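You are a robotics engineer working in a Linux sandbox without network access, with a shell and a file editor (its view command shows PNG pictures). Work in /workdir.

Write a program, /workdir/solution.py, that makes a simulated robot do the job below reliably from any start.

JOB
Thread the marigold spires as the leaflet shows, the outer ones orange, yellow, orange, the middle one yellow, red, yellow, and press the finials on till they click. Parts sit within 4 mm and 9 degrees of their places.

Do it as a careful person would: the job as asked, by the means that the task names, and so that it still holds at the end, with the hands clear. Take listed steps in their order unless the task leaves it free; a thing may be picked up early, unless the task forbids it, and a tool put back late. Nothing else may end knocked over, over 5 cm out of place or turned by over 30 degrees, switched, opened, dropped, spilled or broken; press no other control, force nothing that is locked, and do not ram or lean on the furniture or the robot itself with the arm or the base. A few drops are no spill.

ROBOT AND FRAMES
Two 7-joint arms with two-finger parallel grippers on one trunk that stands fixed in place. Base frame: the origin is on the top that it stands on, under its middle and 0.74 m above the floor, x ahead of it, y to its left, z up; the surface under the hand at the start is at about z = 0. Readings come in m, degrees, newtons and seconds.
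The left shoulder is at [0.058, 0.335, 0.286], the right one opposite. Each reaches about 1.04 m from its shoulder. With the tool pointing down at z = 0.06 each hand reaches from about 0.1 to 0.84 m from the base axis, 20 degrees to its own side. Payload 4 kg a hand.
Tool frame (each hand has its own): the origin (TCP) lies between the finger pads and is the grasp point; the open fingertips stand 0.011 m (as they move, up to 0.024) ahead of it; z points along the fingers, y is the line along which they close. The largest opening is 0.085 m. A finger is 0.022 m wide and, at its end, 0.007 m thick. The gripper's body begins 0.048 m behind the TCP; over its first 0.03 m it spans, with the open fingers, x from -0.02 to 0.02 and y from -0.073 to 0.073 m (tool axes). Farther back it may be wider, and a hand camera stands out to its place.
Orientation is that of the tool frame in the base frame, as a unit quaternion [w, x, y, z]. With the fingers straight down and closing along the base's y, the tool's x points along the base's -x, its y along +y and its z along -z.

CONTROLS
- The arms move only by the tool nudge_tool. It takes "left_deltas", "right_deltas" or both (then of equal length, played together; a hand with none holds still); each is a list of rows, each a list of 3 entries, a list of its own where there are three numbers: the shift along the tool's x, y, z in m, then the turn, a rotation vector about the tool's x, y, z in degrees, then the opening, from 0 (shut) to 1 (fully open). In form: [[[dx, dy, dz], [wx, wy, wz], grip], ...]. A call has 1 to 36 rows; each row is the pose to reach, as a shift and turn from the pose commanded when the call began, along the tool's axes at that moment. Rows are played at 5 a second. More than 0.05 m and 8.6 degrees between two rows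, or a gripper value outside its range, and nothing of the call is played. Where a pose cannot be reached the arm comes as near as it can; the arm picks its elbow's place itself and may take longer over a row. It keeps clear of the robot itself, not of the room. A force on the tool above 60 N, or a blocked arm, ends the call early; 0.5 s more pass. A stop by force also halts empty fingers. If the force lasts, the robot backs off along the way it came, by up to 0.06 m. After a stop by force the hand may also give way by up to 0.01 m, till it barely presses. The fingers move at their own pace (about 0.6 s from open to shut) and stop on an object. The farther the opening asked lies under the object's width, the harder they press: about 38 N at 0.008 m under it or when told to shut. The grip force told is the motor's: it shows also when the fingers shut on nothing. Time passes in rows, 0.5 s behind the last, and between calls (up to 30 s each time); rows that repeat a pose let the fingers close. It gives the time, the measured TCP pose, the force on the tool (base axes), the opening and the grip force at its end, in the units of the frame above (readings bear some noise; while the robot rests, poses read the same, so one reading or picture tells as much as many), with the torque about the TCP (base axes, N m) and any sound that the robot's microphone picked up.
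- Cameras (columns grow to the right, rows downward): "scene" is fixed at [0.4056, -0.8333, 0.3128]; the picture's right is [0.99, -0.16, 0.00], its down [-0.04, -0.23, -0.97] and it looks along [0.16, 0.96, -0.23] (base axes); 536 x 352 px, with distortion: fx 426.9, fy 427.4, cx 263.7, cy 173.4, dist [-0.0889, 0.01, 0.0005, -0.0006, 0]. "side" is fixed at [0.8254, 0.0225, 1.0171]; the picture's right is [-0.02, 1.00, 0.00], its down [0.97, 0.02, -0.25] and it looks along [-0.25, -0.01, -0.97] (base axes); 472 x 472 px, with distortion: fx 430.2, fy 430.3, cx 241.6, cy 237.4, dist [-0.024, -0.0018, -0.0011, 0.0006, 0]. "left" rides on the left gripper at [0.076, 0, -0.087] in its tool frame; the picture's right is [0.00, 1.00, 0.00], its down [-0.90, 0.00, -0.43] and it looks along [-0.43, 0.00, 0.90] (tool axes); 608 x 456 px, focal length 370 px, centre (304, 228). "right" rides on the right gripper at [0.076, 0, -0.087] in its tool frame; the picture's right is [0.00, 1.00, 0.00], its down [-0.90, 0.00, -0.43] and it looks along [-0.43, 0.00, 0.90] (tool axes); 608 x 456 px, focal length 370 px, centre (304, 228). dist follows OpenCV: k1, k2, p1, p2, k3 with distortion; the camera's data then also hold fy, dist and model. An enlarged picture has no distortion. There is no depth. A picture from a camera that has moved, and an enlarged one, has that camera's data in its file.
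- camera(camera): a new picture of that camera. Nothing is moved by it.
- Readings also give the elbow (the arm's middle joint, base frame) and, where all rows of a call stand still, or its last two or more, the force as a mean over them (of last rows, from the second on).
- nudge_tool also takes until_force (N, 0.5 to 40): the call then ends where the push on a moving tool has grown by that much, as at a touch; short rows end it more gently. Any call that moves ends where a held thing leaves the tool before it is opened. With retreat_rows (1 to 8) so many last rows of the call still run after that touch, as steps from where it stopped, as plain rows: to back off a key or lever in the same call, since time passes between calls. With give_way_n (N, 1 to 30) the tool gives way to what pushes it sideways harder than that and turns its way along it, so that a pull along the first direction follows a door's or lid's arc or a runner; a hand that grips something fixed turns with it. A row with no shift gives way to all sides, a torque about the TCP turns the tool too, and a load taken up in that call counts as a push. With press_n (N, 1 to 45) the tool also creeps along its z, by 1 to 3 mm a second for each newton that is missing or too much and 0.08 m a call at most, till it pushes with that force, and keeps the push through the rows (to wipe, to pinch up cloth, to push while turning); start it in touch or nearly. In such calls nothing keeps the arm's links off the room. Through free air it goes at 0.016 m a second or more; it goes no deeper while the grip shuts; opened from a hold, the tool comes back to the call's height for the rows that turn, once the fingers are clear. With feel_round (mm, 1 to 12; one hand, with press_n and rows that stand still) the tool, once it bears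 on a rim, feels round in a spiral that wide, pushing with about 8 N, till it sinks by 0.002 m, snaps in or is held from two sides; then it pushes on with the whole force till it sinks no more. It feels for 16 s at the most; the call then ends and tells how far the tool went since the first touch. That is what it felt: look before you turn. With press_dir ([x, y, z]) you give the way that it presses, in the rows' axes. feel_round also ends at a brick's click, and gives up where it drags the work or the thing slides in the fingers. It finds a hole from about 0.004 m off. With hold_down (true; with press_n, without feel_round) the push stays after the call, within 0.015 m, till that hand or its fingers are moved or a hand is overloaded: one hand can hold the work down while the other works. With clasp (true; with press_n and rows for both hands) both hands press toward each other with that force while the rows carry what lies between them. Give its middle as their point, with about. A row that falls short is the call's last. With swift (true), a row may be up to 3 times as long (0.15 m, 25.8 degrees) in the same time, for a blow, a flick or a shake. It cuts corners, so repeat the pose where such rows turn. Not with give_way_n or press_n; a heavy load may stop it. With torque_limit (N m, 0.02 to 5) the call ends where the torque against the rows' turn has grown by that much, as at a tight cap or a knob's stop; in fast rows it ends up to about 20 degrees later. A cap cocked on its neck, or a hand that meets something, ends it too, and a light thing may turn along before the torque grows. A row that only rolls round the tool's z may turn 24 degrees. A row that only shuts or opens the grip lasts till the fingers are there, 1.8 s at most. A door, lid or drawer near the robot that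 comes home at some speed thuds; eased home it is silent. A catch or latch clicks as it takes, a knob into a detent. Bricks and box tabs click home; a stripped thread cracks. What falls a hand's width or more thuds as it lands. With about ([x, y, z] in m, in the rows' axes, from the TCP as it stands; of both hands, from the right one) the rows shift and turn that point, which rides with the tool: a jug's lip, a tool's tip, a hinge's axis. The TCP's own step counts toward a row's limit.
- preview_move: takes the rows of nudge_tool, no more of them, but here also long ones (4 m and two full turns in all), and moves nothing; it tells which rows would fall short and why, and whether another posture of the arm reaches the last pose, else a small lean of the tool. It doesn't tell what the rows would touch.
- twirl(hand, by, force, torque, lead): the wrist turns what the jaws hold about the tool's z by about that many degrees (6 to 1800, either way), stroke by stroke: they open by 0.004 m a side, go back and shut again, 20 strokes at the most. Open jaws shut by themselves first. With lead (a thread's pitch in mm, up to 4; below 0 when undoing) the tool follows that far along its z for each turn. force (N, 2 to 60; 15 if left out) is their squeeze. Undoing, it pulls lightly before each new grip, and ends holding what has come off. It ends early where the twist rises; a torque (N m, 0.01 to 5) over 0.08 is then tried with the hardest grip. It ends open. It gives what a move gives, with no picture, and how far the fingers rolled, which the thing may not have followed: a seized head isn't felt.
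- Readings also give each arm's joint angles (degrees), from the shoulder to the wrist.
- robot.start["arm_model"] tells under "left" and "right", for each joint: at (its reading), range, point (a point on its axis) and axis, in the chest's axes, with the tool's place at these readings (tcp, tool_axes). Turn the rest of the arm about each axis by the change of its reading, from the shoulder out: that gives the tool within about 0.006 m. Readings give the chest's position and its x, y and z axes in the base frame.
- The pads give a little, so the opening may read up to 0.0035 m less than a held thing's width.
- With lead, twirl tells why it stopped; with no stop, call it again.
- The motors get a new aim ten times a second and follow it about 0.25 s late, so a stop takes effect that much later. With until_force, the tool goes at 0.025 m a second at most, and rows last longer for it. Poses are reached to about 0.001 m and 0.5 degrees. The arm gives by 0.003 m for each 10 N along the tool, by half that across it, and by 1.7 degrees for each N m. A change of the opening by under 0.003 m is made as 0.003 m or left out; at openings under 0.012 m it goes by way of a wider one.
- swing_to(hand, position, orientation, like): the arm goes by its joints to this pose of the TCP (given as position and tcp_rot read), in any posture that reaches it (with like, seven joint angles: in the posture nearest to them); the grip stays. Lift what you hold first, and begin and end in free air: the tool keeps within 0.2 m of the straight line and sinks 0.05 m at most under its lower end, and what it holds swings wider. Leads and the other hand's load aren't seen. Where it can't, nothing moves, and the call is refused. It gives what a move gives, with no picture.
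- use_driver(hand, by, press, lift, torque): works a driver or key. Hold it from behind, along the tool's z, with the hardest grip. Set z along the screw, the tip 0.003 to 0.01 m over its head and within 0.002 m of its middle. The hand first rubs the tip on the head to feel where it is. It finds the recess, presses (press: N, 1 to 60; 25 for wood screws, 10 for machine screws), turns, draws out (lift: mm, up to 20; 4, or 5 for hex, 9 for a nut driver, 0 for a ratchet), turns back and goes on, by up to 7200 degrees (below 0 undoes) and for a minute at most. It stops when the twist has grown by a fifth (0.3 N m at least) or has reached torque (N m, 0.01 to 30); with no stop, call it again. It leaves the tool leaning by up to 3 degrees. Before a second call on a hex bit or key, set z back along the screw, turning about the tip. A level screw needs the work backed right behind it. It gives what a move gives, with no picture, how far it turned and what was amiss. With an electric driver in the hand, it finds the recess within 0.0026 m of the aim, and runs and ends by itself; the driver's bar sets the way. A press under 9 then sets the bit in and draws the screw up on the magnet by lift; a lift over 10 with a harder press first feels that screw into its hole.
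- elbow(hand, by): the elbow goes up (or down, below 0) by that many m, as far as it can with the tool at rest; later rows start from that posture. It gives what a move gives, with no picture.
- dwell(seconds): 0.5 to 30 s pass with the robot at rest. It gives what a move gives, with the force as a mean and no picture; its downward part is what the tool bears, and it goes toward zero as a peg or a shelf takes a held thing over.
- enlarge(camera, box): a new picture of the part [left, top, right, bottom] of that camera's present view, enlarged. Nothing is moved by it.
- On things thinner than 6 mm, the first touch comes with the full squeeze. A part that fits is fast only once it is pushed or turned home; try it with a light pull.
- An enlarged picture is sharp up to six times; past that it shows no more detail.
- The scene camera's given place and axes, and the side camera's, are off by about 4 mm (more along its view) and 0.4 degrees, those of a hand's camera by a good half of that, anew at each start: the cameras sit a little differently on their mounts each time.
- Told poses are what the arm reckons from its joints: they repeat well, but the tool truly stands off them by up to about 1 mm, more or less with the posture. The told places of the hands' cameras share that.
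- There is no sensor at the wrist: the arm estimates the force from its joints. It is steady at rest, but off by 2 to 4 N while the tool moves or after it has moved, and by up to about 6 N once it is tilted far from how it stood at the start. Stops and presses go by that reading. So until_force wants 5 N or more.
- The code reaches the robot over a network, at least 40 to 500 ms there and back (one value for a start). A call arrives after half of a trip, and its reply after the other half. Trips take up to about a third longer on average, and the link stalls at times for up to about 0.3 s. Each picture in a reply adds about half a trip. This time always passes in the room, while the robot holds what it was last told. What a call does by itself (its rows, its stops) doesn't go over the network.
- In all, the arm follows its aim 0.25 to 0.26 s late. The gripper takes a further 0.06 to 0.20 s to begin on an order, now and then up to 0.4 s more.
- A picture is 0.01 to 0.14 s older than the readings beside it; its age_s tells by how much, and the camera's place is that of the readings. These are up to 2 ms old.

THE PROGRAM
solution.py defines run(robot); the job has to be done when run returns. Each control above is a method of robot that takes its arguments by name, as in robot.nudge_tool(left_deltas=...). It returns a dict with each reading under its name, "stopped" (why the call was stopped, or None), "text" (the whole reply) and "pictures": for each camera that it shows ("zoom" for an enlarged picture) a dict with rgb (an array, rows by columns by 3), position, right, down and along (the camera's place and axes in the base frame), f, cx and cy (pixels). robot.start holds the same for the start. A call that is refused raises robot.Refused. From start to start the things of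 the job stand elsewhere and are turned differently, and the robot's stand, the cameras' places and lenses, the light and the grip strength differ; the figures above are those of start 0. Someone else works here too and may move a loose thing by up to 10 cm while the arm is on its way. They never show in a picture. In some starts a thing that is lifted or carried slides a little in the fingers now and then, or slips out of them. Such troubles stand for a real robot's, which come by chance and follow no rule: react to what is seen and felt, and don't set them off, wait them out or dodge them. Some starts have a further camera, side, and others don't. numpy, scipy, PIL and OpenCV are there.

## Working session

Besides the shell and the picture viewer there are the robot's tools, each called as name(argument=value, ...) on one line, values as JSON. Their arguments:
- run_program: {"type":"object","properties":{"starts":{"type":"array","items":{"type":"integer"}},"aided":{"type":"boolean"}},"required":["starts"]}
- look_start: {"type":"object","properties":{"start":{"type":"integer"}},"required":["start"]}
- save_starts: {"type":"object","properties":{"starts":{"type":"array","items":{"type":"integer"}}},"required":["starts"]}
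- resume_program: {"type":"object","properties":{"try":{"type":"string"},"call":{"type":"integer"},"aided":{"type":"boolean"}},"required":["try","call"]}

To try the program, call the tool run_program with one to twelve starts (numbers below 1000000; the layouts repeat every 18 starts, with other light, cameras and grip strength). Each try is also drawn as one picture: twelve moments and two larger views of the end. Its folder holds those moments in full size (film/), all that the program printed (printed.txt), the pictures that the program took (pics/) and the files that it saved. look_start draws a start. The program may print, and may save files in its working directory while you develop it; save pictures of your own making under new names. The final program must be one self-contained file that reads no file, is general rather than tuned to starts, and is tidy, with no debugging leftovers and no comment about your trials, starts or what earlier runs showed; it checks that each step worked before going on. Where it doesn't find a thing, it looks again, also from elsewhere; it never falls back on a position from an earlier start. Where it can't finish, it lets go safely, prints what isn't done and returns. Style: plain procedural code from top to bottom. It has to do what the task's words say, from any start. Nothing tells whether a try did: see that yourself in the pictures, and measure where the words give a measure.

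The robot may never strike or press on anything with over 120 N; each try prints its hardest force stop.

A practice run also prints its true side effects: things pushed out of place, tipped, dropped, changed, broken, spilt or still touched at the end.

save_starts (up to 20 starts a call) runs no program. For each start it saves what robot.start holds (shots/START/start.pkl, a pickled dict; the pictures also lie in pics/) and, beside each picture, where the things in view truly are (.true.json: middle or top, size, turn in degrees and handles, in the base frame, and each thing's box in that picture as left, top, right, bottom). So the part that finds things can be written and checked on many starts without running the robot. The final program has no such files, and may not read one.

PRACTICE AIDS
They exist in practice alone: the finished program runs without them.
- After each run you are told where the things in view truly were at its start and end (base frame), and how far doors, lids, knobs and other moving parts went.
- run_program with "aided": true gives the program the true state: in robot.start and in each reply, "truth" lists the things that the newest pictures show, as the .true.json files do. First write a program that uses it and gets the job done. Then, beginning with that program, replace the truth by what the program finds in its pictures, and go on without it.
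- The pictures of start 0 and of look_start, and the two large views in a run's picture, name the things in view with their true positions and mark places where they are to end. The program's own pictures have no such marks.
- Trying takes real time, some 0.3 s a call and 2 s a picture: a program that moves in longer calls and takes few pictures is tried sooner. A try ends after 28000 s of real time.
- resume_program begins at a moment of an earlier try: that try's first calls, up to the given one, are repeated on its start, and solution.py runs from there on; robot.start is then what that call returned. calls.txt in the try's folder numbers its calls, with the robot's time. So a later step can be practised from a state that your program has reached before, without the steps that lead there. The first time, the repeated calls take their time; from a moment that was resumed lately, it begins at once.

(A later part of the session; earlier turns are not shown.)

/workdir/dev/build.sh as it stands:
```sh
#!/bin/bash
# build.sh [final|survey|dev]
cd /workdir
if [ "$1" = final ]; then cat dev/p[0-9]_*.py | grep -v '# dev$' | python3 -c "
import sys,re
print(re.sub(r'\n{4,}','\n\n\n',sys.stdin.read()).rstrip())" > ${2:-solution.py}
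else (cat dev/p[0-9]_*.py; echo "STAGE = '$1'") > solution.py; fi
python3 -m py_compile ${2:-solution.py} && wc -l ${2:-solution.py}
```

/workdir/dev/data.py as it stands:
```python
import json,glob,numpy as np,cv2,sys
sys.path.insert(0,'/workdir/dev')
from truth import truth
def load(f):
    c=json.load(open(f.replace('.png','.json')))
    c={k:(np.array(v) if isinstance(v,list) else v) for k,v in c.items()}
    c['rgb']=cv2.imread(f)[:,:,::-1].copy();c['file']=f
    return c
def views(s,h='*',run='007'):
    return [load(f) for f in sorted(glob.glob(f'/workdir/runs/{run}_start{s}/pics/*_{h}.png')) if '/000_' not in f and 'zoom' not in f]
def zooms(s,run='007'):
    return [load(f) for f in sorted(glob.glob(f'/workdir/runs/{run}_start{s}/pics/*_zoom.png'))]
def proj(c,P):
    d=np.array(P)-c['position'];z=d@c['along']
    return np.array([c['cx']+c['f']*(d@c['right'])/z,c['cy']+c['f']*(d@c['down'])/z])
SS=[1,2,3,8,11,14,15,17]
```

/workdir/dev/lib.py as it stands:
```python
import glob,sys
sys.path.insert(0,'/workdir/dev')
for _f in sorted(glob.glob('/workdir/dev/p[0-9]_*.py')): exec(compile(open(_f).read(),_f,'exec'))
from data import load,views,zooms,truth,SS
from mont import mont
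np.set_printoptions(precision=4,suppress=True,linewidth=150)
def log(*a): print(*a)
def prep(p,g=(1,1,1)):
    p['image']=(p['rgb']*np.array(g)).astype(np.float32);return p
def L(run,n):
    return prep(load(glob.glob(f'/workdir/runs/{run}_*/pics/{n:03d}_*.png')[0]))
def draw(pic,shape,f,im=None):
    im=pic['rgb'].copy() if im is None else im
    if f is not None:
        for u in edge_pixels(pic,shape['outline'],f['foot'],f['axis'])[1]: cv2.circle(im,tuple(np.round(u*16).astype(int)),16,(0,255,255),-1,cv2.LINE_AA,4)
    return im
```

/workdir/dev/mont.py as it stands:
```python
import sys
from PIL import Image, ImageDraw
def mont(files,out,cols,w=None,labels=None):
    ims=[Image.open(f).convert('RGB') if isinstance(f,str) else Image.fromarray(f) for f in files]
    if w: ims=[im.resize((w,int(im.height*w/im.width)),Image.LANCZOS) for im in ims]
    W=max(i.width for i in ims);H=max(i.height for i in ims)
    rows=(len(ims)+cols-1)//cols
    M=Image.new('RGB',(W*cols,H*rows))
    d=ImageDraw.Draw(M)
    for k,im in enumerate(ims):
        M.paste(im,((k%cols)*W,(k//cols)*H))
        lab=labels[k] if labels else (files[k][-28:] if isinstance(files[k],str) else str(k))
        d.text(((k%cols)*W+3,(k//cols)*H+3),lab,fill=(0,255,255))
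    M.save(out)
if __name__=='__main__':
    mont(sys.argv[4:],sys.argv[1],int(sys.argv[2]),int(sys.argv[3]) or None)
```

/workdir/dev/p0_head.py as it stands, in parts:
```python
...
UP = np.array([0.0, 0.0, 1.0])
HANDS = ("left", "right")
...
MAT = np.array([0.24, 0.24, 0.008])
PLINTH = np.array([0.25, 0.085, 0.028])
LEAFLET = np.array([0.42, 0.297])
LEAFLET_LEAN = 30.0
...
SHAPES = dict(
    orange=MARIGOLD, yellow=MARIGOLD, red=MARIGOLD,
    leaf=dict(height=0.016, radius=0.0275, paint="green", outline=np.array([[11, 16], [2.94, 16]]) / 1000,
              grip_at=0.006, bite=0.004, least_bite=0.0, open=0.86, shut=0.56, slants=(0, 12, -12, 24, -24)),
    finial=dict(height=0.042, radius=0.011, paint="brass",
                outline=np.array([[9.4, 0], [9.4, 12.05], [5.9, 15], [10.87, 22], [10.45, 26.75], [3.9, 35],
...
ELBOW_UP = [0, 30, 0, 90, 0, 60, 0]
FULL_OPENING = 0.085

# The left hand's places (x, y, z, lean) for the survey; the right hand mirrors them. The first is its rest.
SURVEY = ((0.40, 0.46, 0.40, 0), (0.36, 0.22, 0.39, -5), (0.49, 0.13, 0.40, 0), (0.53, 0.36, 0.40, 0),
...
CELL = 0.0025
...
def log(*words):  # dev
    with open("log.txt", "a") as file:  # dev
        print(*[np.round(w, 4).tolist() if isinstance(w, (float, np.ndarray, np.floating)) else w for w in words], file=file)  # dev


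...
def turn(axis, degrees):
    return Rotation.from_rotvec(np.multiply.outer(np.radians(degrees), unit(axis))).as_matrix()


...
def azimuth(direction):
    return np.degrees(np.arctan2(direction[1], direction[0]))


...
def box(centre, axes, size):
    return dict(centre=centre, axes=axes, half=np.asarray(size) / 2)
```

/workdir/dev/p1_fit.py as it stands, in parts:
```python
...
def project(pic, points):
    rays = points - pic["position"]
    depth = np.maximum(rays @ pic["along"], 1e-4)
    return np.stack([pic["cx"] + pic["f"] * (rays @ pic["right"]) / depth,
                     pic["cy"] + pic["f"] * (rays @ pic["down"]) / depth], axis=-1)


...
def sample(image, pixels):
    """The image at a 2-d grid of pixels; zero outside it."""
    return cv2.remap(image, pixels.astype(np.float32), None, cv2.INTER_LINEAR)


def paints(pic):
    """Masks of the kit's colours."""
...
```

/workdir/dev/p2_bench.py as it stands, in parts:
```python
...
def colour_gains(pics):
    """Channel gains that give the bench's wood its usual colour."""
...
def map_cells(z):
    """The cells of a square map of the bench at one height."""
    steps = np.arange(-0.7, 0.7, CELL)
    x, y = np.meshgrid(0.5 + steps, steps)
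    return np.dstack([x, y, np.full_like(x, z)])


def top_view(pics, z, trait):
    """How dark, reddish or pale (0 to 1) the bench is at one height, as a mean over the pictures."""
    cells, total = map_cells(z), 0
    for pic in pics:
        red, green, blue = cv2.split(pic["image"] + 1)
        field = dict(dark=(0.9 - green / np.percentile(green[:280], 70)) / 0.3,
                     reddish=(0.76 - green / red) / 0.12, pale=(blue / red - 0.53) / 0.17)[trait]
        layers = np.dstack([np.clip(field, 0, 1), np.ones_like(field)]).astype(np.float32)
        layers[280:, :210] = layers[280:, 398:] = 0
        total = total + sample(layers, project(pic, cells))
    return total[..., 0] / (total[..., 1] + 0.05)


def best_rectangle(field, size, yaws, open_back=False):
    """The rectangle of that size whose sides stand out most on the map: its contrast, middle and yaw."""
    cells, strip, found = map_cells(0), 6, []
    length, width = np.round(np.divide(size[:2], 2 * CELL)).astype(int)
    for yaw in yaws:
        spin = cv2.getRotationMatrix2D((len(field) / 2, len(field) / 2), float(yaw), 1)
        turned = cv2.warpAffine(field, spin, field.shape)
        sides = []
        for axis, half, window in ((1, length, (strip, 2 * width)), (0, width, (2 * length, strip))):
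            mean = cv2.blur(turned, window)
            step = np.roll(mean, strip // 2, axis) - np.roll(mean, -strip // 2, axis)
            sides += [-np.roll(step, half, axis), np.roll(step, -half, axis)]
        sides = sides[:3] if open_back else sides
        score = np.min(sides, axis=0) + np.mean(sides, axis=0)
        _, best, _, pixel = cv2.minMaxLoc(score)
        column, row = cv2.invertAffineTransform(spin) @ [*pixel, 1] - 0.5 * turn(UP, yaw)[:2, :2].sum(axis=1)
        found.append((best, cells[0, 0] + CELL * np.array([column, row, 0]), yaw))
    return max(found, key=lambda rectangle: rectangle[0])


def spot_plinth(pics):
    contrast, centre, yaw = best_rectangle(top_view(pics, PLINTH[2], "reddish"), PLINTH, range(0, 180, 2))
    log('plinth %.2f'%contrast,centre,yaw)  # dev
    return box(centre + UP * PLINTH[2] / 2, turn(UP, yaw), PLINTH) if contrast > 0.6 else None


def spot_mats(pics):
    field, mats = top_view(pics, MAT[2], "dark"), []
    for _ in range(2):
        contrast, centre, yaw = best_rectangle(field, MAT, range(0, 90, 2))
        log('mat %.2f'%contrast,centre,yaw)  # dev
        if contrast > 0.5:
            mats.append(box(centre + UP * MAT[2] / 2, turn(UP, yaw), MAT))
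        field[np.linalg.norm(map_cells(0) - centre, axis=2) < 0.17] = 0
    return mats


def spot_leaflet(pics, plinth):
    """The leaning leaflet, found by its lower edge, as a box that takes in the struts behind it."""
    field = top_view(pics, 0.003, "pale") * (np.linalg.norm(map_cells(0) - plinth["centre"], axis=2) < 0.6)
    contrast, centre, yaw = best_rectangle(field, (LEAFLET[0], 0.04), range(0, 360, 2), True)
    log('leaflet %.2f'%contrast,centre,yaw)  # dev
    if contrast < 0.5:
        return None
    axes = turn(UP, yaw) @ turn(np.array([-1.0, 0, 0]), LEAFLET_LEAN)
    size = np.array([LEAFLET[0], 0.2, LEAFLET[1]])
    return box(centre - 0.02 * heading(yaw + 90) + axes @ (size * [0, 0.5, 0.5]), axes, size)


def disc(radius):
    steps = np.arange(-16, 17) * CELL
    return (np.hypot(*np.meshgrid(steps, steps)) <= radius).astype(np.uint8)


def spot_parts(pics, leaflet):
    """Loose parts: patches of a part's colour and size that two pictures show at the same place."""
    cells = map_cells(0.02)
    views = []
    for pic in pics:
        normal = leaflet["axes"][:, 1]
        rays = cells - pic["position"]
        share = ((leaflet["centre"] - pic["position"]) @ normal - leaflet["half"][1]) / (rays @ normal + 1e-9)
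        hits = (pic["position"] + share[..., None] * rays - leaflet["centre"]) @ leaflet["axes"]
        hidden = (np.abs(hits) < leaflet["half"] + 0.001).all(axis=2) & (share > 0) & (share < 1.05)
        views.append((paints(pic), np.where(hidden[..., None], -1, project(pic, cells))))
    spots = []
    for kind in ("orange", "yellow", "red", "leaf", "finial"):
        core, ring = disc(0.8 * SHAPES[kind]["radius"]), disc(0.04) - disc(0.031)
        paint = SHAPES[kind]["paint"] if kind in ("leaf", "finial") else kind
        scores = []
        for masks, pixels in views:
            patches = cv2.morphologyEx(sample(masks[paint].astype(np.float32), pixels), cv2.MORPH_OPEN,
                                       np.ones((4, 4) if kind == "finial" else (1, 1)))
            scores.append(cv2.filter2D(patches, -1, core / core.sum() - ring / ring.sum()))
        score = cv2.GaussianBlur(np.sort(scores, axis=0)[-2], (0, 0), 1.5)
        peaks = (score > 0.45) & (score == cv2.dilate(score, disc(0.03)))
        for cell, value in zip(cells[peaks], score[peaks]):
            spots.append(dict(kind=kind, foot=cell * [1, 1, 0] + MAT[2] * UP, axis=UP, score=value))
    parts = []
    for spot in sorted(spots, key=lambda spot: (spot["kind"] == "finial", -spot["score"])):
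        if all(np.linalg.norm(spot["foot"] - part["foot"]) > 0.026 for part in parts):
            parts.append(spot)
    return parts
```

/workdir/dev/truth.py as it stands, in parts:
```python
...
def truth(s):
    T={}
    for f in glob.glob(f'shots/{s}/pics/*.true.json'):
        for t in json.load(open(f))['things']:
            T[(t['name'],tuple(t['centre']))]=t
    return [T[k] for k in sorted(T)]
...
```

```bash
cd /workdir
cat > dev/t3.py <<'EOF'
from lib import *
import time,os,sys
os.chdir('/workdir')
ims=[]
RUN=lambda s:'008' if s in(0,9) else '009' if s<9 else '010'
def pics_of(s,run=None):
    P=[]
    for h in HANDS:
        V=views(s,h,run or RUN(s))[:7];g=colour_gains(V);P+=[prep(v,g) for v in V]
    return P
def check(s,P):
    out=[]
    import lib
    lib.log=lambda *a:out.append(a[0])
    t=time.time();pl=spot_plinth(P);M=spot_mats(P);lf=spot_leaflet(P,pl);t1=time.time()
    parts=spot_parts(P,lf or box(np.array([0,0,-5.]),np.eye(3),[.1]*3));t2=time.time()
    T=truth(s%18);msg=[]
    for th in T:
        if 'teak' in th['name']: tp=th;continue
        k='leaf' if 'leaf' in th['name'] else 'finial' if 'finial' in th['name'] else [c for c in('orange','yellow','red') if c in th['name']][0]
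        d=[(np.linalg.norm(p['foot'][:2]-th['centre'][:2]),i) for i,p in enumerate(parts) if p['kind']==k]
        if d and min(d)[0]<.02: parts[min(d)[1]]['ok']=min(d)[0]
        else: msg.append('MISS %s %s'%(k,th['centre']))
    print(s,'%.1fs %.1fs'%(t1-t,t2-t1),' '.join(out),'perr %.3f %d'%(np.linalg.norm(pl['centre'][:2]-tp['centre'][:2]),(azimuth(pl['axes'][:,0])-tp['yaw']+90)%180-90),'maxerr %.3f minscore %.2f'%(max(p.get('ok',0) for p in parts),min(p['score'] for p in parts if 'ok' in p)),msg,['%s %s %.2f'%(p['kind'],p['foot'][:2].round(2),p['score']) for p in parts if 'ok' not in p])
    X=map_cells(0.008);acc=0;n=0
    for p in P:
        U=project(p,X);w=sample(np.ones((280,608),np.float32),U);acc=acc+sample(p['image'],U)*w[...,None];n=n+w
    im=(acc/np.maximum(n,1)[...,None]).clip(0,255).astype(np.uint8)
    px=lambda Q:((Q-X[0,0])[:,:2]/CELL*16).astype(np.int32)
    for b in [pl]+M:
        if b: cv2.polylines(im,[px(b['centre']+(np.array([[1,1,1],[1,-1,1],[-1,-1,1],[-1,1,1]])*b['half'])@b['axes'].T)],True,(0,255,255),1,cv2.LINE_AA,4)
    if lf: cv2.polylines(im,[px(lf['centre']+(np.array([[1,-1,1],[1,-1,-1],[-1,-1,-1],[-1,-1,1]])*lf['half'])@lf['axes'].T)],True,(0,0,255),2,cv2.LINE_AA,4)
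    ims.append(cv2.resize(im[20:-20,40:-60],None,fx=.6,fy=.6,interpolation=cv2.INTER_AREA))
if __name__=='__main__':
  for s in range(18):
    check(s,pics_of(s))
  mont(ims,'/workdir/dev/m1.png',6)
EOF
python3 dev/t3.py
```

```text
0 2.7s 1.8s plinth 1.01 mat 0.92 mat 0.79 leaflet 0.75 perr 0.003 0 maxerr 0.004 minscore 0.78 [] ['finial [ 0.51 -0.07] 0.62']
1 2.8s 1.6s plinth 0.78 mat 0.81 mat 0.79 leaflet 1.34 perr 0.008 0 maxerr 0.008 minscore 0.63 [] []
2 2.8s 1.5s plinth 0.89 mat 1.12 mat 0.96 leaflet 0.76 perr 0.007 -1 maxerr 0.015 minscore 0.64 [] ['orange [0.04 0.61] 0.47', 'finial [0.38 0.1 ] 0.71', 'finial [0.47 0.04] 0.66']
3 2.6s 1.7s plinth 1.09 mat 0.95 mat 0.86 leaflet 0.67 perr 0.003 1 maxerr 0.007 minscore 0.79 [] []
4 2.7s 1.6s plinth 1.10 mat 1.03 mat 0.90 leaflet 0.94 perr 0.003 -1 maxerr 0.012 minscore 0.60 [] []
5 3.3s 1.6s plinth 1.12 mat 0.97 mat 0.85 leaflet 0.73 perr 0.003 0 maxerr 0.009 minscore 0.69 [] []
6 3.3s 2.2s plinth 1.07 mat 0.96 mat 0.71 leaflet 1.14 perr 0.005 0 maxerr 0.020 minscore 0.61 [] ['orange [0.08 0.61] 0.46']
7 2.8s 1.9s plinth 1.07 mat 1.08 mat 0.83 leaflet 0.68 perr 0.005 -1 maxerr 0.012 minscore 0.66 [] ['orange [0.09 0.63] 0.51']
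8 3.1s 1.7s plinth 1.08 mat 1.08 mat 0.96 leaflet 1.42 perr 0.004 -1 maxerr 0.012 minscore 0.53 [] []
9 2.8s 1.8s plinth 1.03 mat 0.89 mat 0.86 leaflet 0.69 perr 0.003 0 maxerr 0.011 minscore 0.71 [] ['finial [ 0.46 -0.05] 0.76']
10 2.9s 1.7s plinth 0.99 mat 0.81 mat 0.77 leaflet 1.05 perr 0.003 1 maxerr 0.012 minscore 0.79 [] ['finial [ 0.53 -0.06] 0.60', 'finial [ 0.56 -0.03] 0.50']
11 2.5s 1.6s plinth 1.09 mat 0.88 mat 0.70 leaflet 0.92 perr 0.003 0 maxerr 0.010 minscore 0.64 [] []
12 2.6s 1.6s plinth 1.04 mat 1.13 mat 0.83 leaflet 0.93 perr 0.004 0 maxerr 0.017 minscore 0.80 [] ['orange [0.07 0.61] 0.47']
13 2.7s 1.5s plinth 0.88 mat 1.11 mat 1.06 leaflet 0.89 perr 0.005 1 maxerr 0.014 minscore 0.76 [] ['orange [-0.03  0.67] 0.46', 'finial [ 0.53 -0.03] 0.57']
14 2.8s 1.5s plinth 1.18 mat 1.23 mat 1.16 leaflet 0.87 perr 0.008 0 maxerr 0.014 minscore 0.57 ['MISS finial [0.945, 0.348, 0.019]'] []
15 2.7s 1.6s plinth 0.96 mat 0.97 mat 0.77 leaflet 1.42 perr 0.004 -1 maxerr 0.017 minscore 0.59 ['MISS finial [0.628, -0.298, 0.019]'] ['finial [0.5 0.1] 0.55']
16 3.0s 1.7s plinth 1.02 mat 0.95 mat 0.92 leaflet 0.74 perr 0.005 -1 maxerr 0.008 minscore 0.62 [] []
17 2.6s 1.6s plinth 0.99 mat 0.91 mat 0.82 leaflet 0.68 perr 0.003 -1 maxerr 0.015 minscore 0.78 [] ['finial [0.4  0.33] 0.69']
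```

View /workdir/dev/m1.png

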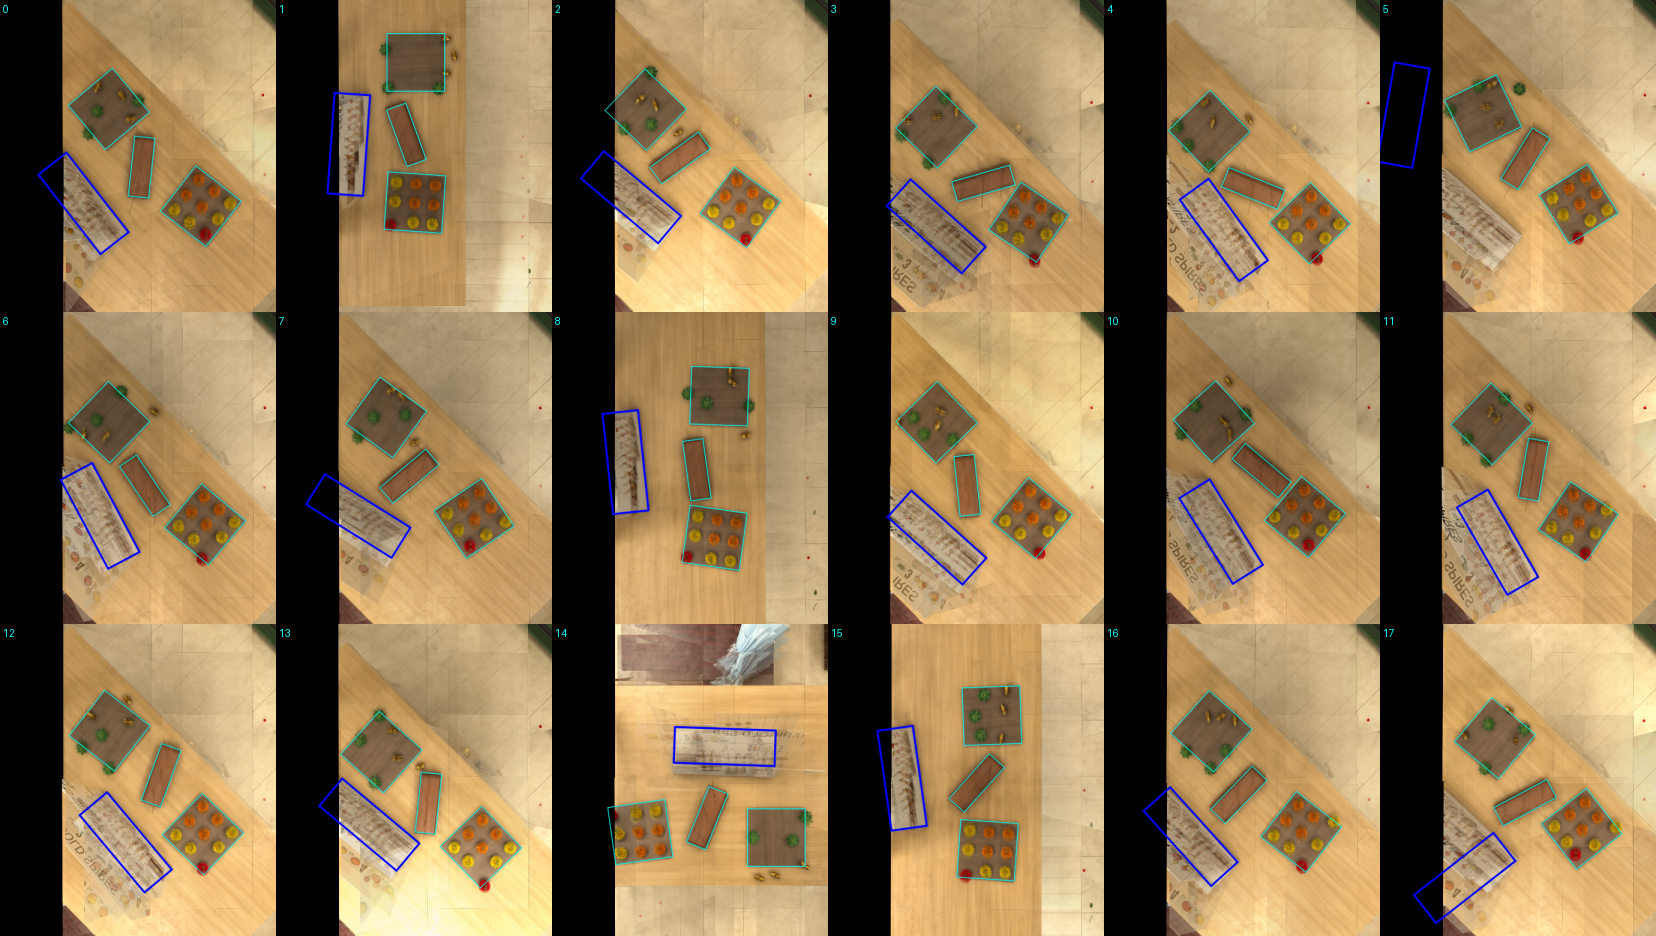

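```bash
cd /workdir; python3 - <<'EOF'
import re
s=open('dev/p2_bench.py').read()
a=s.index('def top_view');b=s.index('def best_rectangle')
s=s[:a]+'''def top_view(pics, z, trait):
    """How dark, reddish or pale (0 to 1) the map's cells are at one height, and which of them were seen."""
    cells, total = map_cells(z), 0
    for pic in pics:
        red, green, blue = cv2.split(pic["image"] + 1)
        field = dict(dark=(0.9 - green / np.percentile(green[:280], 70)) / 0.3,
                     reddish=(0.76 - green / red) / 0.12, pale=(blue / red - 0.53) / 0.17)[trait]
        layers = np.dstack([np.clip(field, 0, 1), np.ones_like(field)]) * CLEAR_OF_FINGERS[..., None]
        total = total + sample(layers.astype(np.float32), project(pic, cells))
    return total[..., 0] / (total[..., 1] + 0.05), total[..., 1] > 0.5


'''+s[b:]
s=s.replace('def best_rectangle(field, size, yaws, open_back=False):','def best_rectangle(field, size, yaws):').replace('        sides = sides[:3] if open_back else sides\n','')
s=s.replace('top_view(pics, PLINTH[2], "reddish"), PLINTH','top_view(pics, PLINTH[2], "reddish")[0], PLINTH').replace('top_view(pics, MAT[2], "dark"), []','top_view(pics, MAT[2], "dark")[0], []')
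a=s.index('def spot_leaflet');b=s.index('def disc')
s=s[:a]+'''def spot_leaflet(pics, plinth):
    """The pale leaflet that leans facing the plinth, as a box that takes in the struts behind it."""
    heights = (0.003, 0.035, 0.08, 0.13)
    maps = {z: np.dstack(top_view(pics, z, "pale")).astype(np.float32) for z in heights}
    maps = {z: cv2.blur(layers, (3, 3)) for z, layers in maps.items()}
    corner, half, back = map_cells(0)[0, 0], LEAFLET[0] / 2, np.tan(np.radians(LEAFLET_LEAN))
    edges = [[(x, 0.012, x, -0.012, heights[0]) for x in np.linspace(0.02 - half, half - 0.02, 12)]]
    edges += [[(side * (half - 0.012), z * back, side * (half + 0.012), z * back, z) for z in heights[1:]]
              for side in (-1, 1)]
    offsets = np.dstack(np.meshgrid(np.arange(-0.3, 0.3, 0.005), np.arange(0.08, 0.45, 0.005), 0))
    found = []
    for yaw in range(0, 360, 2):
        axes = turn(UP, yaw)
        feet = plinth["centre"] * [1, 1, 0] + offsets @ axes.T
        contrasts = []
        for edge in edges:
            total = seen = 0
            for x_in, y_in, x_out, y_out, z in edge:
                inner, outer = (sample(maps[z], (feet + axes @ [x, y, 0] - corner)[..., :2] / CELL)
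                                for x, y in ((x_in, y_in), (x_out, y_out)))
                both = inner[..., 1] * outer[..., 1] > 0.99
                total, seen = total + both * (inner[..., 0] - outer[..., 0]), seen + both
            contrasts.append((total + 0.2 * (len(edge) - seen)) / len(edge))
        score = np.min(contrasts, axis=0) + contrasts[0] + np.mean(contrasts[1:], axis=0)
        best = np.unravel_index(score.argmax(), score.shape)
        found.append((score[best], feet[best], yaw))
    score, foot, yaw = max(found, key=lambda leaflet: leaflet[0])
    log('leaflet %.2f/%.2f'%(score,max(f[0] for f in found if abs((f[2]-yaw+180)%360-180)>20)),foot,yaw)  # dev
    if score < 0.8:
        return None
    axes = turn(UP, yaw) @ turn(np.array([-1.0, 0, 0]), LEAFLET_LEAN)
    size = np.array([LEAFLET[0], 0.2, LEAFLET[1]])
    return box(foot + axes @ (size * [0, 0.5, 0.5]), axes, size)


'''+s[b:]
open('dev/p2_bench.py','w').write(s)
s=open('dev/p0_head.py').read()
s=s.replace('FULL_OPENING = 0.085\n','FULL_OPENING = 0.085\nCLEAR_OF_FINGERS = (np.arange(456)[:, None] < 280) | (np.abs(np.arange(608) - 304) < 94)\n')
open('dev/p0_head.py','w').write(s)
EOF
python3 dev/t3.py | cut -c1-110
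```

```text
0 3.9s 1.5s plinth 1.01 mat 0.92 mat 0.79 leaflet 2.05/1.04 perr 0.003 0 maxerr 0.004 minscore 0.78 [] ['finia
1 4.0s 1.6s plinth 0.78 mat 0.81 mat 0.79 leaflet 2.25/1.02 perr 0.008 0 maxerr 0.008 minscore 0.63 [] []
2 3.7s 1.5s plinth 0.89 mat 1.12 mat 0.96 leaflet 1.67/1.06 perr 0.007 -1 maxerr 0.015 minscore 0.64 [] ['oran
3 3.3s 1.5s plinth 1.09 mat 0.95 mat 0.86 leaflet 2.18/0.88 perr 0.003 1 maxerr 0.007 minscore 0.79 [] []
4 3.8s 1.4s plinth 1.10 mat 1.03 mat 0.90 leaflet 2.47/1.09 perr 0.003 -1 maxerr 0.012 minscore 0.60 [] []
5 3.5s 1.5s plinth 1.12 mat 0.97 mat 0.85 leaflet 2.36/1.25 perr 0.003 0 maxerr 0.009 minscore 0.69 [] []
6 3.5s 1.5s plinth 1.07 mat 0.96 mat 0.71 leaflet 2.11/0.92 perr 0.005 0 maxerr 0.020 minscore 0.61 [] ['orang
7 3.5s 1.5s plinth 1.07 mat 1.08 mat 0.83 leaflet 2.02/1.21 perr 0.005 -1 maxerr 0.012 minscore 0.66 [] ['oran
8 3.5s 1.6s plinth 1.08 mat 1.08 mat 0.96 leaflet 2.32/1.16 perr 0.004 -1 maxerr 0.012 minscore 0.53 [] []
9 3.9s 1.7s plinth 1.03 mat 0.89 mat 0.86 leaflet 2.33/1.17 perr 0.003 0 maxerr 0.011 minscore 0.71 [] ['finia
10 2.2s 1.2s plinth 0.99 mat 0.81 mat 0.77 leaflet 2.44/0.98 perr 0.003 1 maxerr 0.012 minscore 0.79 [] ['fini
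11 3.4s 1.5s plinth 1.09 mat 0.88 mat 0.70 leaflet 2.58/1.00 perr 0.003 0 maxerr 0.010 minscore 0.64 [] []
12 4.0s 1.5s plinth 1.04 mat 1.13 mat 0.83 leaflet 2.26/0.94 perr 0.004 0 maxerr 0.017 minscore 0.80 [] ['oran
13 3.7s 1.5s plinth 0.88 mat 1.11 mat 1.06 leaflet 1.51/0.96 perr 0.005 1 maxerr 0.014 minscore 0.76 [] ['oran
14 3.6s 1.6s plinth 1.18 mat 1.22 mat 1.16 leaflet 2.33/0.93 perr 0.008 0 maxerr 0.012 minscore 0.59 ['MISS fi
15 3.7s 1.5s plinth 0.96 mat 0.97 mat 0.77 leaflet 2.26/0.97 perr 0.004 -1 maxerr 0.017 minscore 0.59 ['MISS f
16 3.5s 1.5s plinth 1.02 mat 0.95 mat 0.92 leaflet 2.14/1.26 perr 0.005 -1 maxerr 0.008 minscore 0.62 [] []
17 3.3s 1.4s plinth 0.99 mat 0.91 mat 0.82 leaflet 2.08/1.03 perr 0.003 -1 maxerr 0.015 minscore 0.78 [] ['ora
```

View /workdir/dev/m1.png

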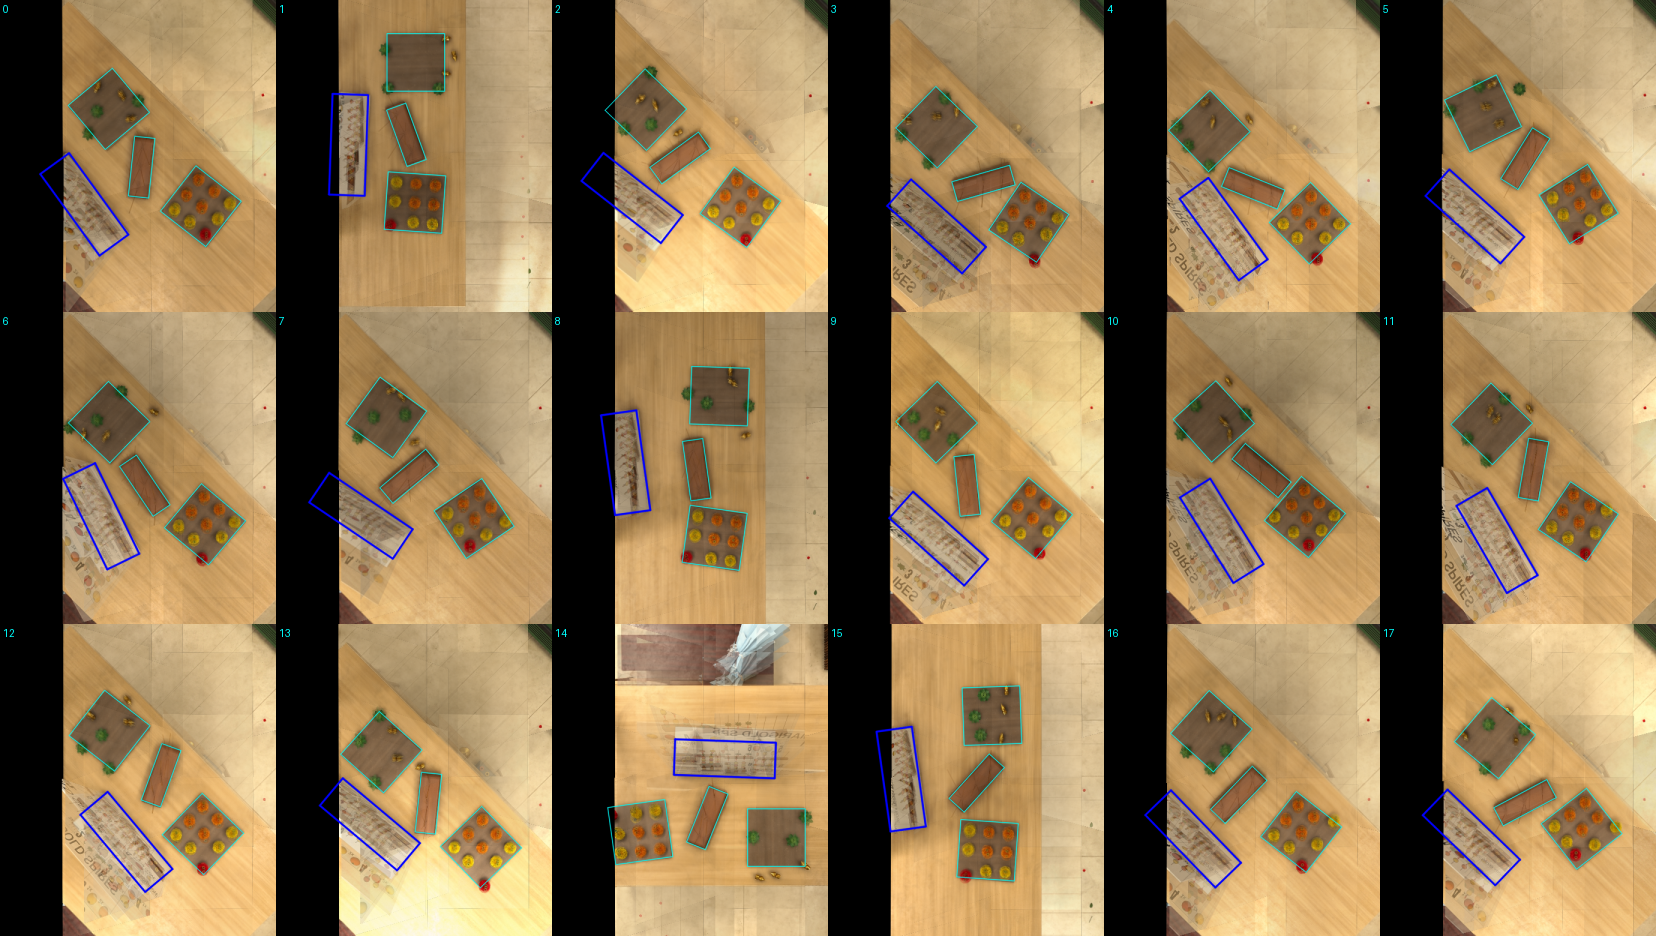

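```bash
cd /workdir; sed -i 's/    if score < 0.8:/    if score < 1.3:/' dev/p2_bench.py; cat > dev/t5.py <<'EOF'
from t3 import *
cases=[(14,[.945,.348]),(15,[.628,-.298]),(6,[.536,-.238]),(12,[.431,-.331]),(2,[.38,.1]),(9,[.46,-.05]),(8,[.702,-.134])]
rows=[]
for s,xy in cases:
    P=pics_of(s);X=np.dstack(np.meshgrid(np.arange(-.04,.04,.0008)+xy[0],np.arange(-.04,.04,.0008)+xy[1],[0.02]));row=[];row2=[]
    for p in P:
        U=project(p,X)
        if sample(CLEAR_OF_FINGERS.astype(np.float32),U)[50,50]>.5:
            row.append(sample(p['image'],U).clip(0,255).astype(np.uint8));row2.append(np.dstack([sample(paints(p)['brass'].astype(np.float32),U)*255]*3).astype(np.uint8))
    row=(row+[np.zeros_like(row[0])]*7)[:7];row2=(row2+[np.zeros_like(row[0])]*7)[:7]
    rows.append(np.hstack(row+row2))
cv2.imwrite('dev/m2.png',np.vstack(rows)[:,:,::-1])
EOF
cd dev; python3 t5.py
```

```text
(no output)
```

View /workdir/dev/m2.png

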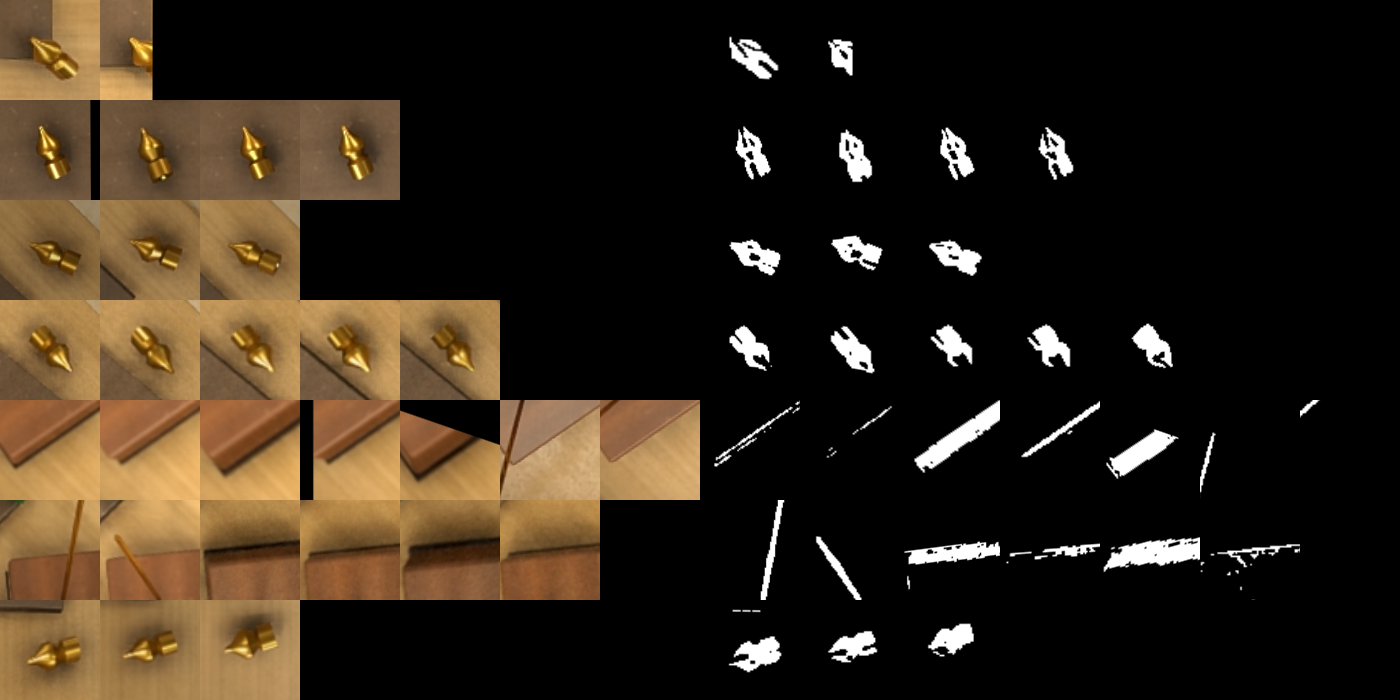

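```bash
cd /workdir; python3 - <<'EOF'
s=open('dev/p2_bench.py').read()
a=s.index('def spot_parts')
s=s[:a]+'''def spot_parts(pics, leaflet):
    """Loose parts: patches of a part's colour and size that the pictures show at the same place."""
    cells, normal, views = map_cells(0.02), leaflet["axes"][:, 1], []
    for pic in pics:
        rays = cells - pic["position"]
        share = ((leaflet["centre"] - pic["position"]) @ normal - leaflet["half"][1]) / (rays @ normal + 1e-9)
        hits = (pic["position"] + share[..., None] * rays - leaflet["centre"]) @ leaflet["axes"]
        hidden = (np.abs(hits) < leaflet["half"] + 0.01).all(axis=2) & (share > 0) & (share < 1.05)
        pixels = project(pic, cells)
        views.append((paints(pic), pixels, sample(CLEAR_OF_FINGERS.astype(np.float32), pixels) * ~hidden))
    sightings = np.maximum(sum(seen for _, _, seen in views), 2)
    spots = []
    for kind in ("orange", "yellow", "red", "leaf", "finial"):
        paint = SHAPES[kind]["paint"] if kind in ("leaf", "finial") else kind
        patches = sum(cv2.morphologyEx(sample(masks[paint].astype(np.float32), pixels), cv2.MORPH_CLOSE, disc(0.005))
                      * seen for masks, pixels, seen in views) / sightings
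        core, ring = disc(max(0.8 * SHAPES[kind]["radius"], 0.0125)), disc(0.04) - disc(0.031)
        score = cv2.GaussianBlur(cv2.filter2D(patches, -1, core / core.sum() - ring / ring.sum()), (0, 0), 1.5)
        peaks = (score > 0.35) & (score == cv2.dilate(score, disc(0.03)))
        for cell, value in zip(cells[peaks], score[peaks]):
            spots.append(dict(kind=kind, foot=cell * [1, 1, 0] + MAT[2] * UP, axis=UP, score=value))
    parts = []
    for spot in sorted(spots, key=lambda spot: (spot["kind"] == "finial", -spot["score"])):
        if all(np.linalg.norm(spot["foot"] - part["foot"]) > 0.026 for part in parts):
            parts.append(spot)
    return parts


'''
open('dev/p2_bench.py','w').write(s)
EOF
python3 dev/t3.py | sed 's/plinth.*perr//'
```

```text
0 3.4s 0.6s  0.003 0 maxerr 0.003 minscore 0.81 ['MISS finial [0.314, -0.289, 0.018]', 'MISS finial [0.409, -0.254, 0.018]', 'MISS finial [0.452, -0.156, 0.018]'] ['yellow [ 0.41 -0.25] 0.45', 'yellow [ 0.31 -0.29] 0.44', 'yellow [ 0.44 -0.16] 0.41', 'leaf [ 1.2  -0.22] 0.38']
1 4.2s 0.8s  0.008 0 maxerr 0.006 minscore 0.76 ['MISS finial [0.612, -0.345, 0.011]', 'MISS finial [0.642, -0.416, 0.01]'] ['yellow [ 0.64 -0.42] 0.40', 'yellow [ 0.61 -0.35] 0.36', 'finial [ 1.2  -0.16] 0.45']
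2 3.9s 0.6s  0.007 -1 maxerr 0.006 minscore 0.80 ['MISS finial [0.272, -0.239, 0.018]', 'MISS finial [0.332, -0.208, 0.019]', 'MISS finial [0.42, -0.096, 0.01]'] ['leaf [0.43 0.7 ] 0.38', 'yellow [ 0.43 -0.1 ] 0.37', 'yellow [ 0.27 -0.24] 0.36', 'yellow [ 0.33 -0.21] 0.36', 'finial [-0.2   0.35] 0.45', 'finial [1.2 0.7] 0.36']
3 3.9s 0.7s  0.003 1 maxerr 0.004 minscore 0.84 ['MISS finial [0.237, -0.153, 0.018]', 'MISS finial [0.352, -0.168, 0.018]', 'MISS finial [0.436, -0.187, 0.018]'] ['yellow [ 0.23 -0.16] 0.39', 'yellow [ 0.36 -0.17] 0.37', 'yellow [ 0.44 -0.19] 0.36']
4 3.9s 0.7s  0.003 -1 maxerr 0.004 minscore 0.71 [] []
5 3.8s 0.8s  0.003 0 maxerr 0.005 minscore 0.84 ['MISS finial [0.349, -0.203, 0.019]', 'MISS finial [0.371, -0.299, 0.019]', 'MISS finial [0.395, -0.132, 0.019]'] ['yellow [ 0.34 -0.21] 0.41', 'leaf [ 1.2  -0.22] 0.39', 'yellow [ 0.4  -0.14] 0.38', 'yellow [ 0.37 -0.3 ] 0.37']
6 4.6s 0.8s  0.005 0 maxerr 0.005 minscore 0.81 ['MISS finial [0.249, -0.135, 0.018]', 'MISS finial [0.346, -0.141, 0.018]', 'MISS finial [0.536, -0.238, 0.011]'] ['yellow [ 0.54 -0.23] 0.47', 'leaf [ 1.2  -0.21] 0.42', 'yellow [ 0.25 -0.14] 0.38', 'yellow [ 0.34 -0.14] 0.38', 'finial [-0.1   0.25] 0.39']
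7 4.4s 0.9s  0.005 -1 maxerr 0.004 minscore 0.79 ['MISS finial [0.387, -0.327, 0.018]', 'MISS finial [0.422, -0.302, 0.018]', 'MISS finial [0.473, -0.108, 0.01]'] ['yellow [ 0.42 -0.3 ] 0.46', 'leaf [ 1.2  -0.22] 0.37', 'yellow [ 0.48 -0.11] 0.37', 'yellow [ 0.38 -0.33] 0.36']
8 4.7s 0.8s  0.004 -1 maxerr 0.005 minscore 0.67 ['MISS finial [0.641, -0.404, 0.018]', 'MISS finial [0.654, -0.352, 0.018]'] ['orange [-0.09 -0.2 ] 0.41', 'yellow [ 0.64 -0.41] 0.40', 'yellow [ 0.65 -0.35] 0.37']
9 4.7s 0.8s  0.003 0 maxerr 0.004 minscore 0.73 ['MISS finial [0.376, -0.237, 0.019]'] ['leaf [ 1.2  -0.22] 0.42', 'yellow [ 0.37 -0.24] 0.39', 'orange [-0.2   0.37] 0.37']
10 4.7s 0.9s  0.003 1 maxerr 0.004 minscore 0.82 ['MISS finial [0.402, -0.192, 0.019]', 'MISS finial [0.414, -0.363, 0.01]', 'MISS finial [0.424, -0.148, 0.018]'] ['yellow [ 0.42 -0.36] 0.45', 'yellow [ 0.4 -0.2] 0.45', 'yellow [ 0.42 -0.15] 0.42', 'leaf [ 1.2  -0.22] 0.40', 'finial [-0.1   0.24] 0.37', 'finial [-0.2   0.37] 0.35']
11 4.8s 0.8s  0.003 0 maxerr 0.003 minscore 0.70 ['MISS finial [0.383, -0.202, 0.018]', 'MISS finial [0.517, -0.252, 0.01]'] ['yellow [ 0.52 -0.25] 0.48', 'leaf [ 1.13 -0.19] 0.39', 'yellow [ 0.39 -0.2 ] 0.38']
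12 4.5s 0.9s  0.004 0 maxerr 0.006 minscore 0.83 ['MISS finial [0.277, -0.273, 0.018]', 'MISS finial [0.431, -0.331, 0.011]', 'MISS finial [0.438, -0.243, 0.018]'] ['yellow [ 0.43 -0.34] 0.42', 'leaf [ 1.2  -0.22] 0.42', 'yellow [ 0.43 -0.24] 0.40', 'yellow [ 0.28 -0.27] 0.39', 'finial [-0.15  0.18] 0.41']
13 4.6s 0.8s  0.005 1 maxerr 0.004 minscore 0.81 ['MISS finial [0.383, -0.207, 0.019]', 'MISS finial [0.41, -0.09, 0.018]', 'MISS finial [0.497, -0.054, 0.01]'] ['yellow [ 0.39 -0.21] 0.43', 'yellow [ 0.41 -0.09] 0.41', 'yellow [ 0.5  -0.06] 0.40']
14 3.8s 0.7s  0.008 0 maxerr 0.006 minscore 0.64 ['MISS finial [0.767, 0.405, 0.01]', 'MISS finial [0.826, 0.39, 0.01]'] ['yellow [0.76 0.4 ] 0.45', 'yellow [0.83 0.39] 0.43', 'orange [ 0.61 -0.7 ] 0.37', 'finial [ 1.04 -0.49] 0.35']
15 3.9s 0.7s  0.004 -1 maxerr 0.004 minscore 0.82 ['MISS finial [0.621, -0.176, 0.019]', 'MISS finial [0.628, -0.298, 0.019]', 'MISS finial [0.641, -0.379, 0.019]'] ['orange [-0.08 -0.19] 0.44', 'yellow [ 0.63 -0.29] 0.43', 'yellow [ 0.64 -0.37] 0.41', 'yellow [ 0.62 -0.17] 0.40']
16 4.1s 0.7s  0.005 -1 maxerr 0.005 minscore 0.83 ['MISS finial [0.336, -0.262, 0.019]', 'MISS finial [0.392, -0.269, 0.019]', 'MISS finial [0.444, -0.245, 0.019]'] ['leaf [ 1.2  -0.22] 0.42', 'yellow [ 0.45 -0.25] 0.39', 'yellow [ 0.39 -0.27] 0.38', 'yellow [ 0.34 -0.27] 0.35']
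17 4.5s 0.8s  0.003 -1 maxerr 0.005 minscore 0.67 ['MISS finial [0.258, -0.189, 0.019]', 'MISS finial [0.435, -0.296, 0.01]'] ['leaf [ 1.2  -0.22] 0.42', 'yellow [ 0.44 -0.29] 0.40', 'yellow [ 0.26 -0.19] 0.38']
```

```bash
cd /workdir; python3 - <<'EOF'
s=open('dev/p2_bench.py').read()
s=s.replace('peaks = (score > 0.35)','peaks = (score > 0.5)')
s=s.replace('''key=lambda spot: (spot["kind"] == "finial", -spot["score"])):''','''key=lambda spot: -spot["score"] ** 0.3 * (0.88 if spot["kind"] == "finial" else 1)):''')
s=s.replace('''    parts = []
    for spot in sorted(spots, key=lambda spot: -spot["score"] ** 0.3 * (0.88 if spot["kind"] == "finial" else 1)):''','''    # Brass and yellow silk pass for each other; silk that fills a marigold's width comes first.
    parts = []
    for spot in sorted(spots, key=lambda spot: -spot["score"] if spot["kind"] != "finial" else -0.63):''')
open('dev/p2_bench.py','w').write(s)
EOF
python3 dev/t3.py | sed 's/plinth.*perr//'; dev/build.sh dev
```

```text
0 4.5s 0.8s  0.003 0 maxerr 0.007 minscore 0.78 [] []
1 4.2s 0.8s  0.008 0 maxerr 0.006 minscore 0.70 [] []
2 4.2s 0.9s  0.007 -1 maxerr 0.008 minscore 0.66 [] []
3 4.4s 0.8s  0.003 1 maxerr 0.007 minscore 0.75 [] []
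4 3.6s 0.6s  0.003 -1 maxerr 0.004 minscore 0.71 [] []
5 3.7s 0.8s  0.003 0 maxerr 0.005 minscore 0.75 [] []
6 3.5s 0.7s  0.005 0 maxerr 0.009 minscore 0.74 [] []
7 3.6s 0.6s  0.005 -1 maxerr 0.005 minscore 0.71 [] []
8 3.8s 0.7s  0.004 -1 maxerr 0.005 minscore 0.67 [] []
9 3.6s 0.6s  0.003 0 maxerr 0.006 minscore 0.73 [] []
10 3.4s 0.7s  0.003 1 maxerr 0.007 minscore 0.74 [] []
11 3.8s 0.7s  0.003 0 maxerr 0.007 minscore 0.70 [] []
12 3.5s 0.7s  0.004 0 maxerr 0.008 minscore 0.74 [] []
13 3.6s 0.7s  0.005 1 maxerr 0.005 minscore 0.66 [] []
14 3.3s 0.6s  0.008 0 maxerr 0.007 minscore 0.64 [] []
15 3.4s 0.7s  0.004 -1 maxerr 0.007 minscore 0.73 [] []
16 3.3s 0.6s  0.005 -1 maxerr 0.005 minscore 0.74 [] []
17 3.3s 0.6s  0.003 -1 maxerr 0.006 minscore 0.67 [] []
1270 solution.py
```

run_program(starts=[0], aided=true)

```text
start 0: the program ran to its end; ended at 961 s after 837 calls; force stops 0; side effects: none; picture: runs/011_start0/film.png
truly, at the start (base frame, m): teak plinth middle [0.487, 0.048, 0.075], turned 97.0 degrees; leaf ring middle [0.309, -0.185, 0.016], turned 81.0 degrees; leaf ring middle [0.478, -0.229, 0.016], turned -139.0 degrees; leaf ring middle [0.271, -0.092, 0.014], turned -61.0 degrees; orange silk marigold middle [0.725, 0.098, 0.024], turned 128.0 degrees; yellow silk marigold middle [0.851, 0.197, 0.024], turned 168.0 degrees; orange silk marigold middle [0.788, 0.147, 0.024], turned -152.0 degrees; yellow silk marigold middle [0.801, 0.26, 0.024], turned -112.0 degrees; red silk marigold middle [0.752, 0.323, 0.024], turned -72.0 degrees; yellow silk marigold middle [0.626, 0.224, 0.024], turned -32.0 degrees; orange silk marigold middle [0.676, 0.161, 0.024], turned 8.0 degrees; yellow silk marigold middle [0.689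, 0.273, 0.024], turned 48.0 degrees; orange silk marigold middle [0.738, 0.21, 0.024], turned 88.0 degrees; brass finial middle [0.314, -0.289, 0.018], turned -161.0 degrees; brass finial middle [0.409, -0.254, 0.018], turned 133.0 degrees; brass finial middle [0.452, -0.156, 0.018], turned -109.0 degrees
truly, at the end (base frame, m): teak plinth middle [0.485, 0.048, 0.075], turned 97.0 degrees; leaf ring middle [0.487, 0.048, 0.036], turned 76.0 degrees; leaf ring middle [0.498, -0.036, 0.036], turned -153.0 degrees; leaf ring middle [0.476, 0.132, 0.036], turned 54.0 degrees; orange silk marigold middle [0.475, 0.132, 0.06], turned 110.0 degrees; yellow silk marigold middle [0.484, 0.048, 0.124], turned 72.0 degrees; orange silk marigold middle [0.497, -0.036, 0.124], turned 156.0 degrees; yellow silk marigold middle [0.474, 0.131, 0.092], turned -152.0 degrees; red silk marigold middle [0.486, 0.047, 0.092], turned -72.0 degrees; yellow silk marigold middle [0.497, -0.037, 0.092], turned 158.0 degrees; orange silk marigold middle [0.368, 0.017, 0.016], turned 29.0 degrees; yellow silk marigold middle [0.487, 0.048, 0.06], turned 41.0 degrees; orange silk marigold middle [0.498, -0.036, 0.06], turned -38.0 degrees; brass finial middle [0.312, -0.293, 0.018], turned -162.0 degrees; brass finial middle [0.408, -0.259, 0.018], turned 132.0 degrees; brass finial middle [0.45, -0.172, 0.018], turned -103.0 degrees
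Stopped: no part (orange) could be got onto its rod
Not done on rod 1: finial
Not done on rod 2: finial
Not done on rod 3: orange, finial
end t=961 surveys 14 troubles 12
```

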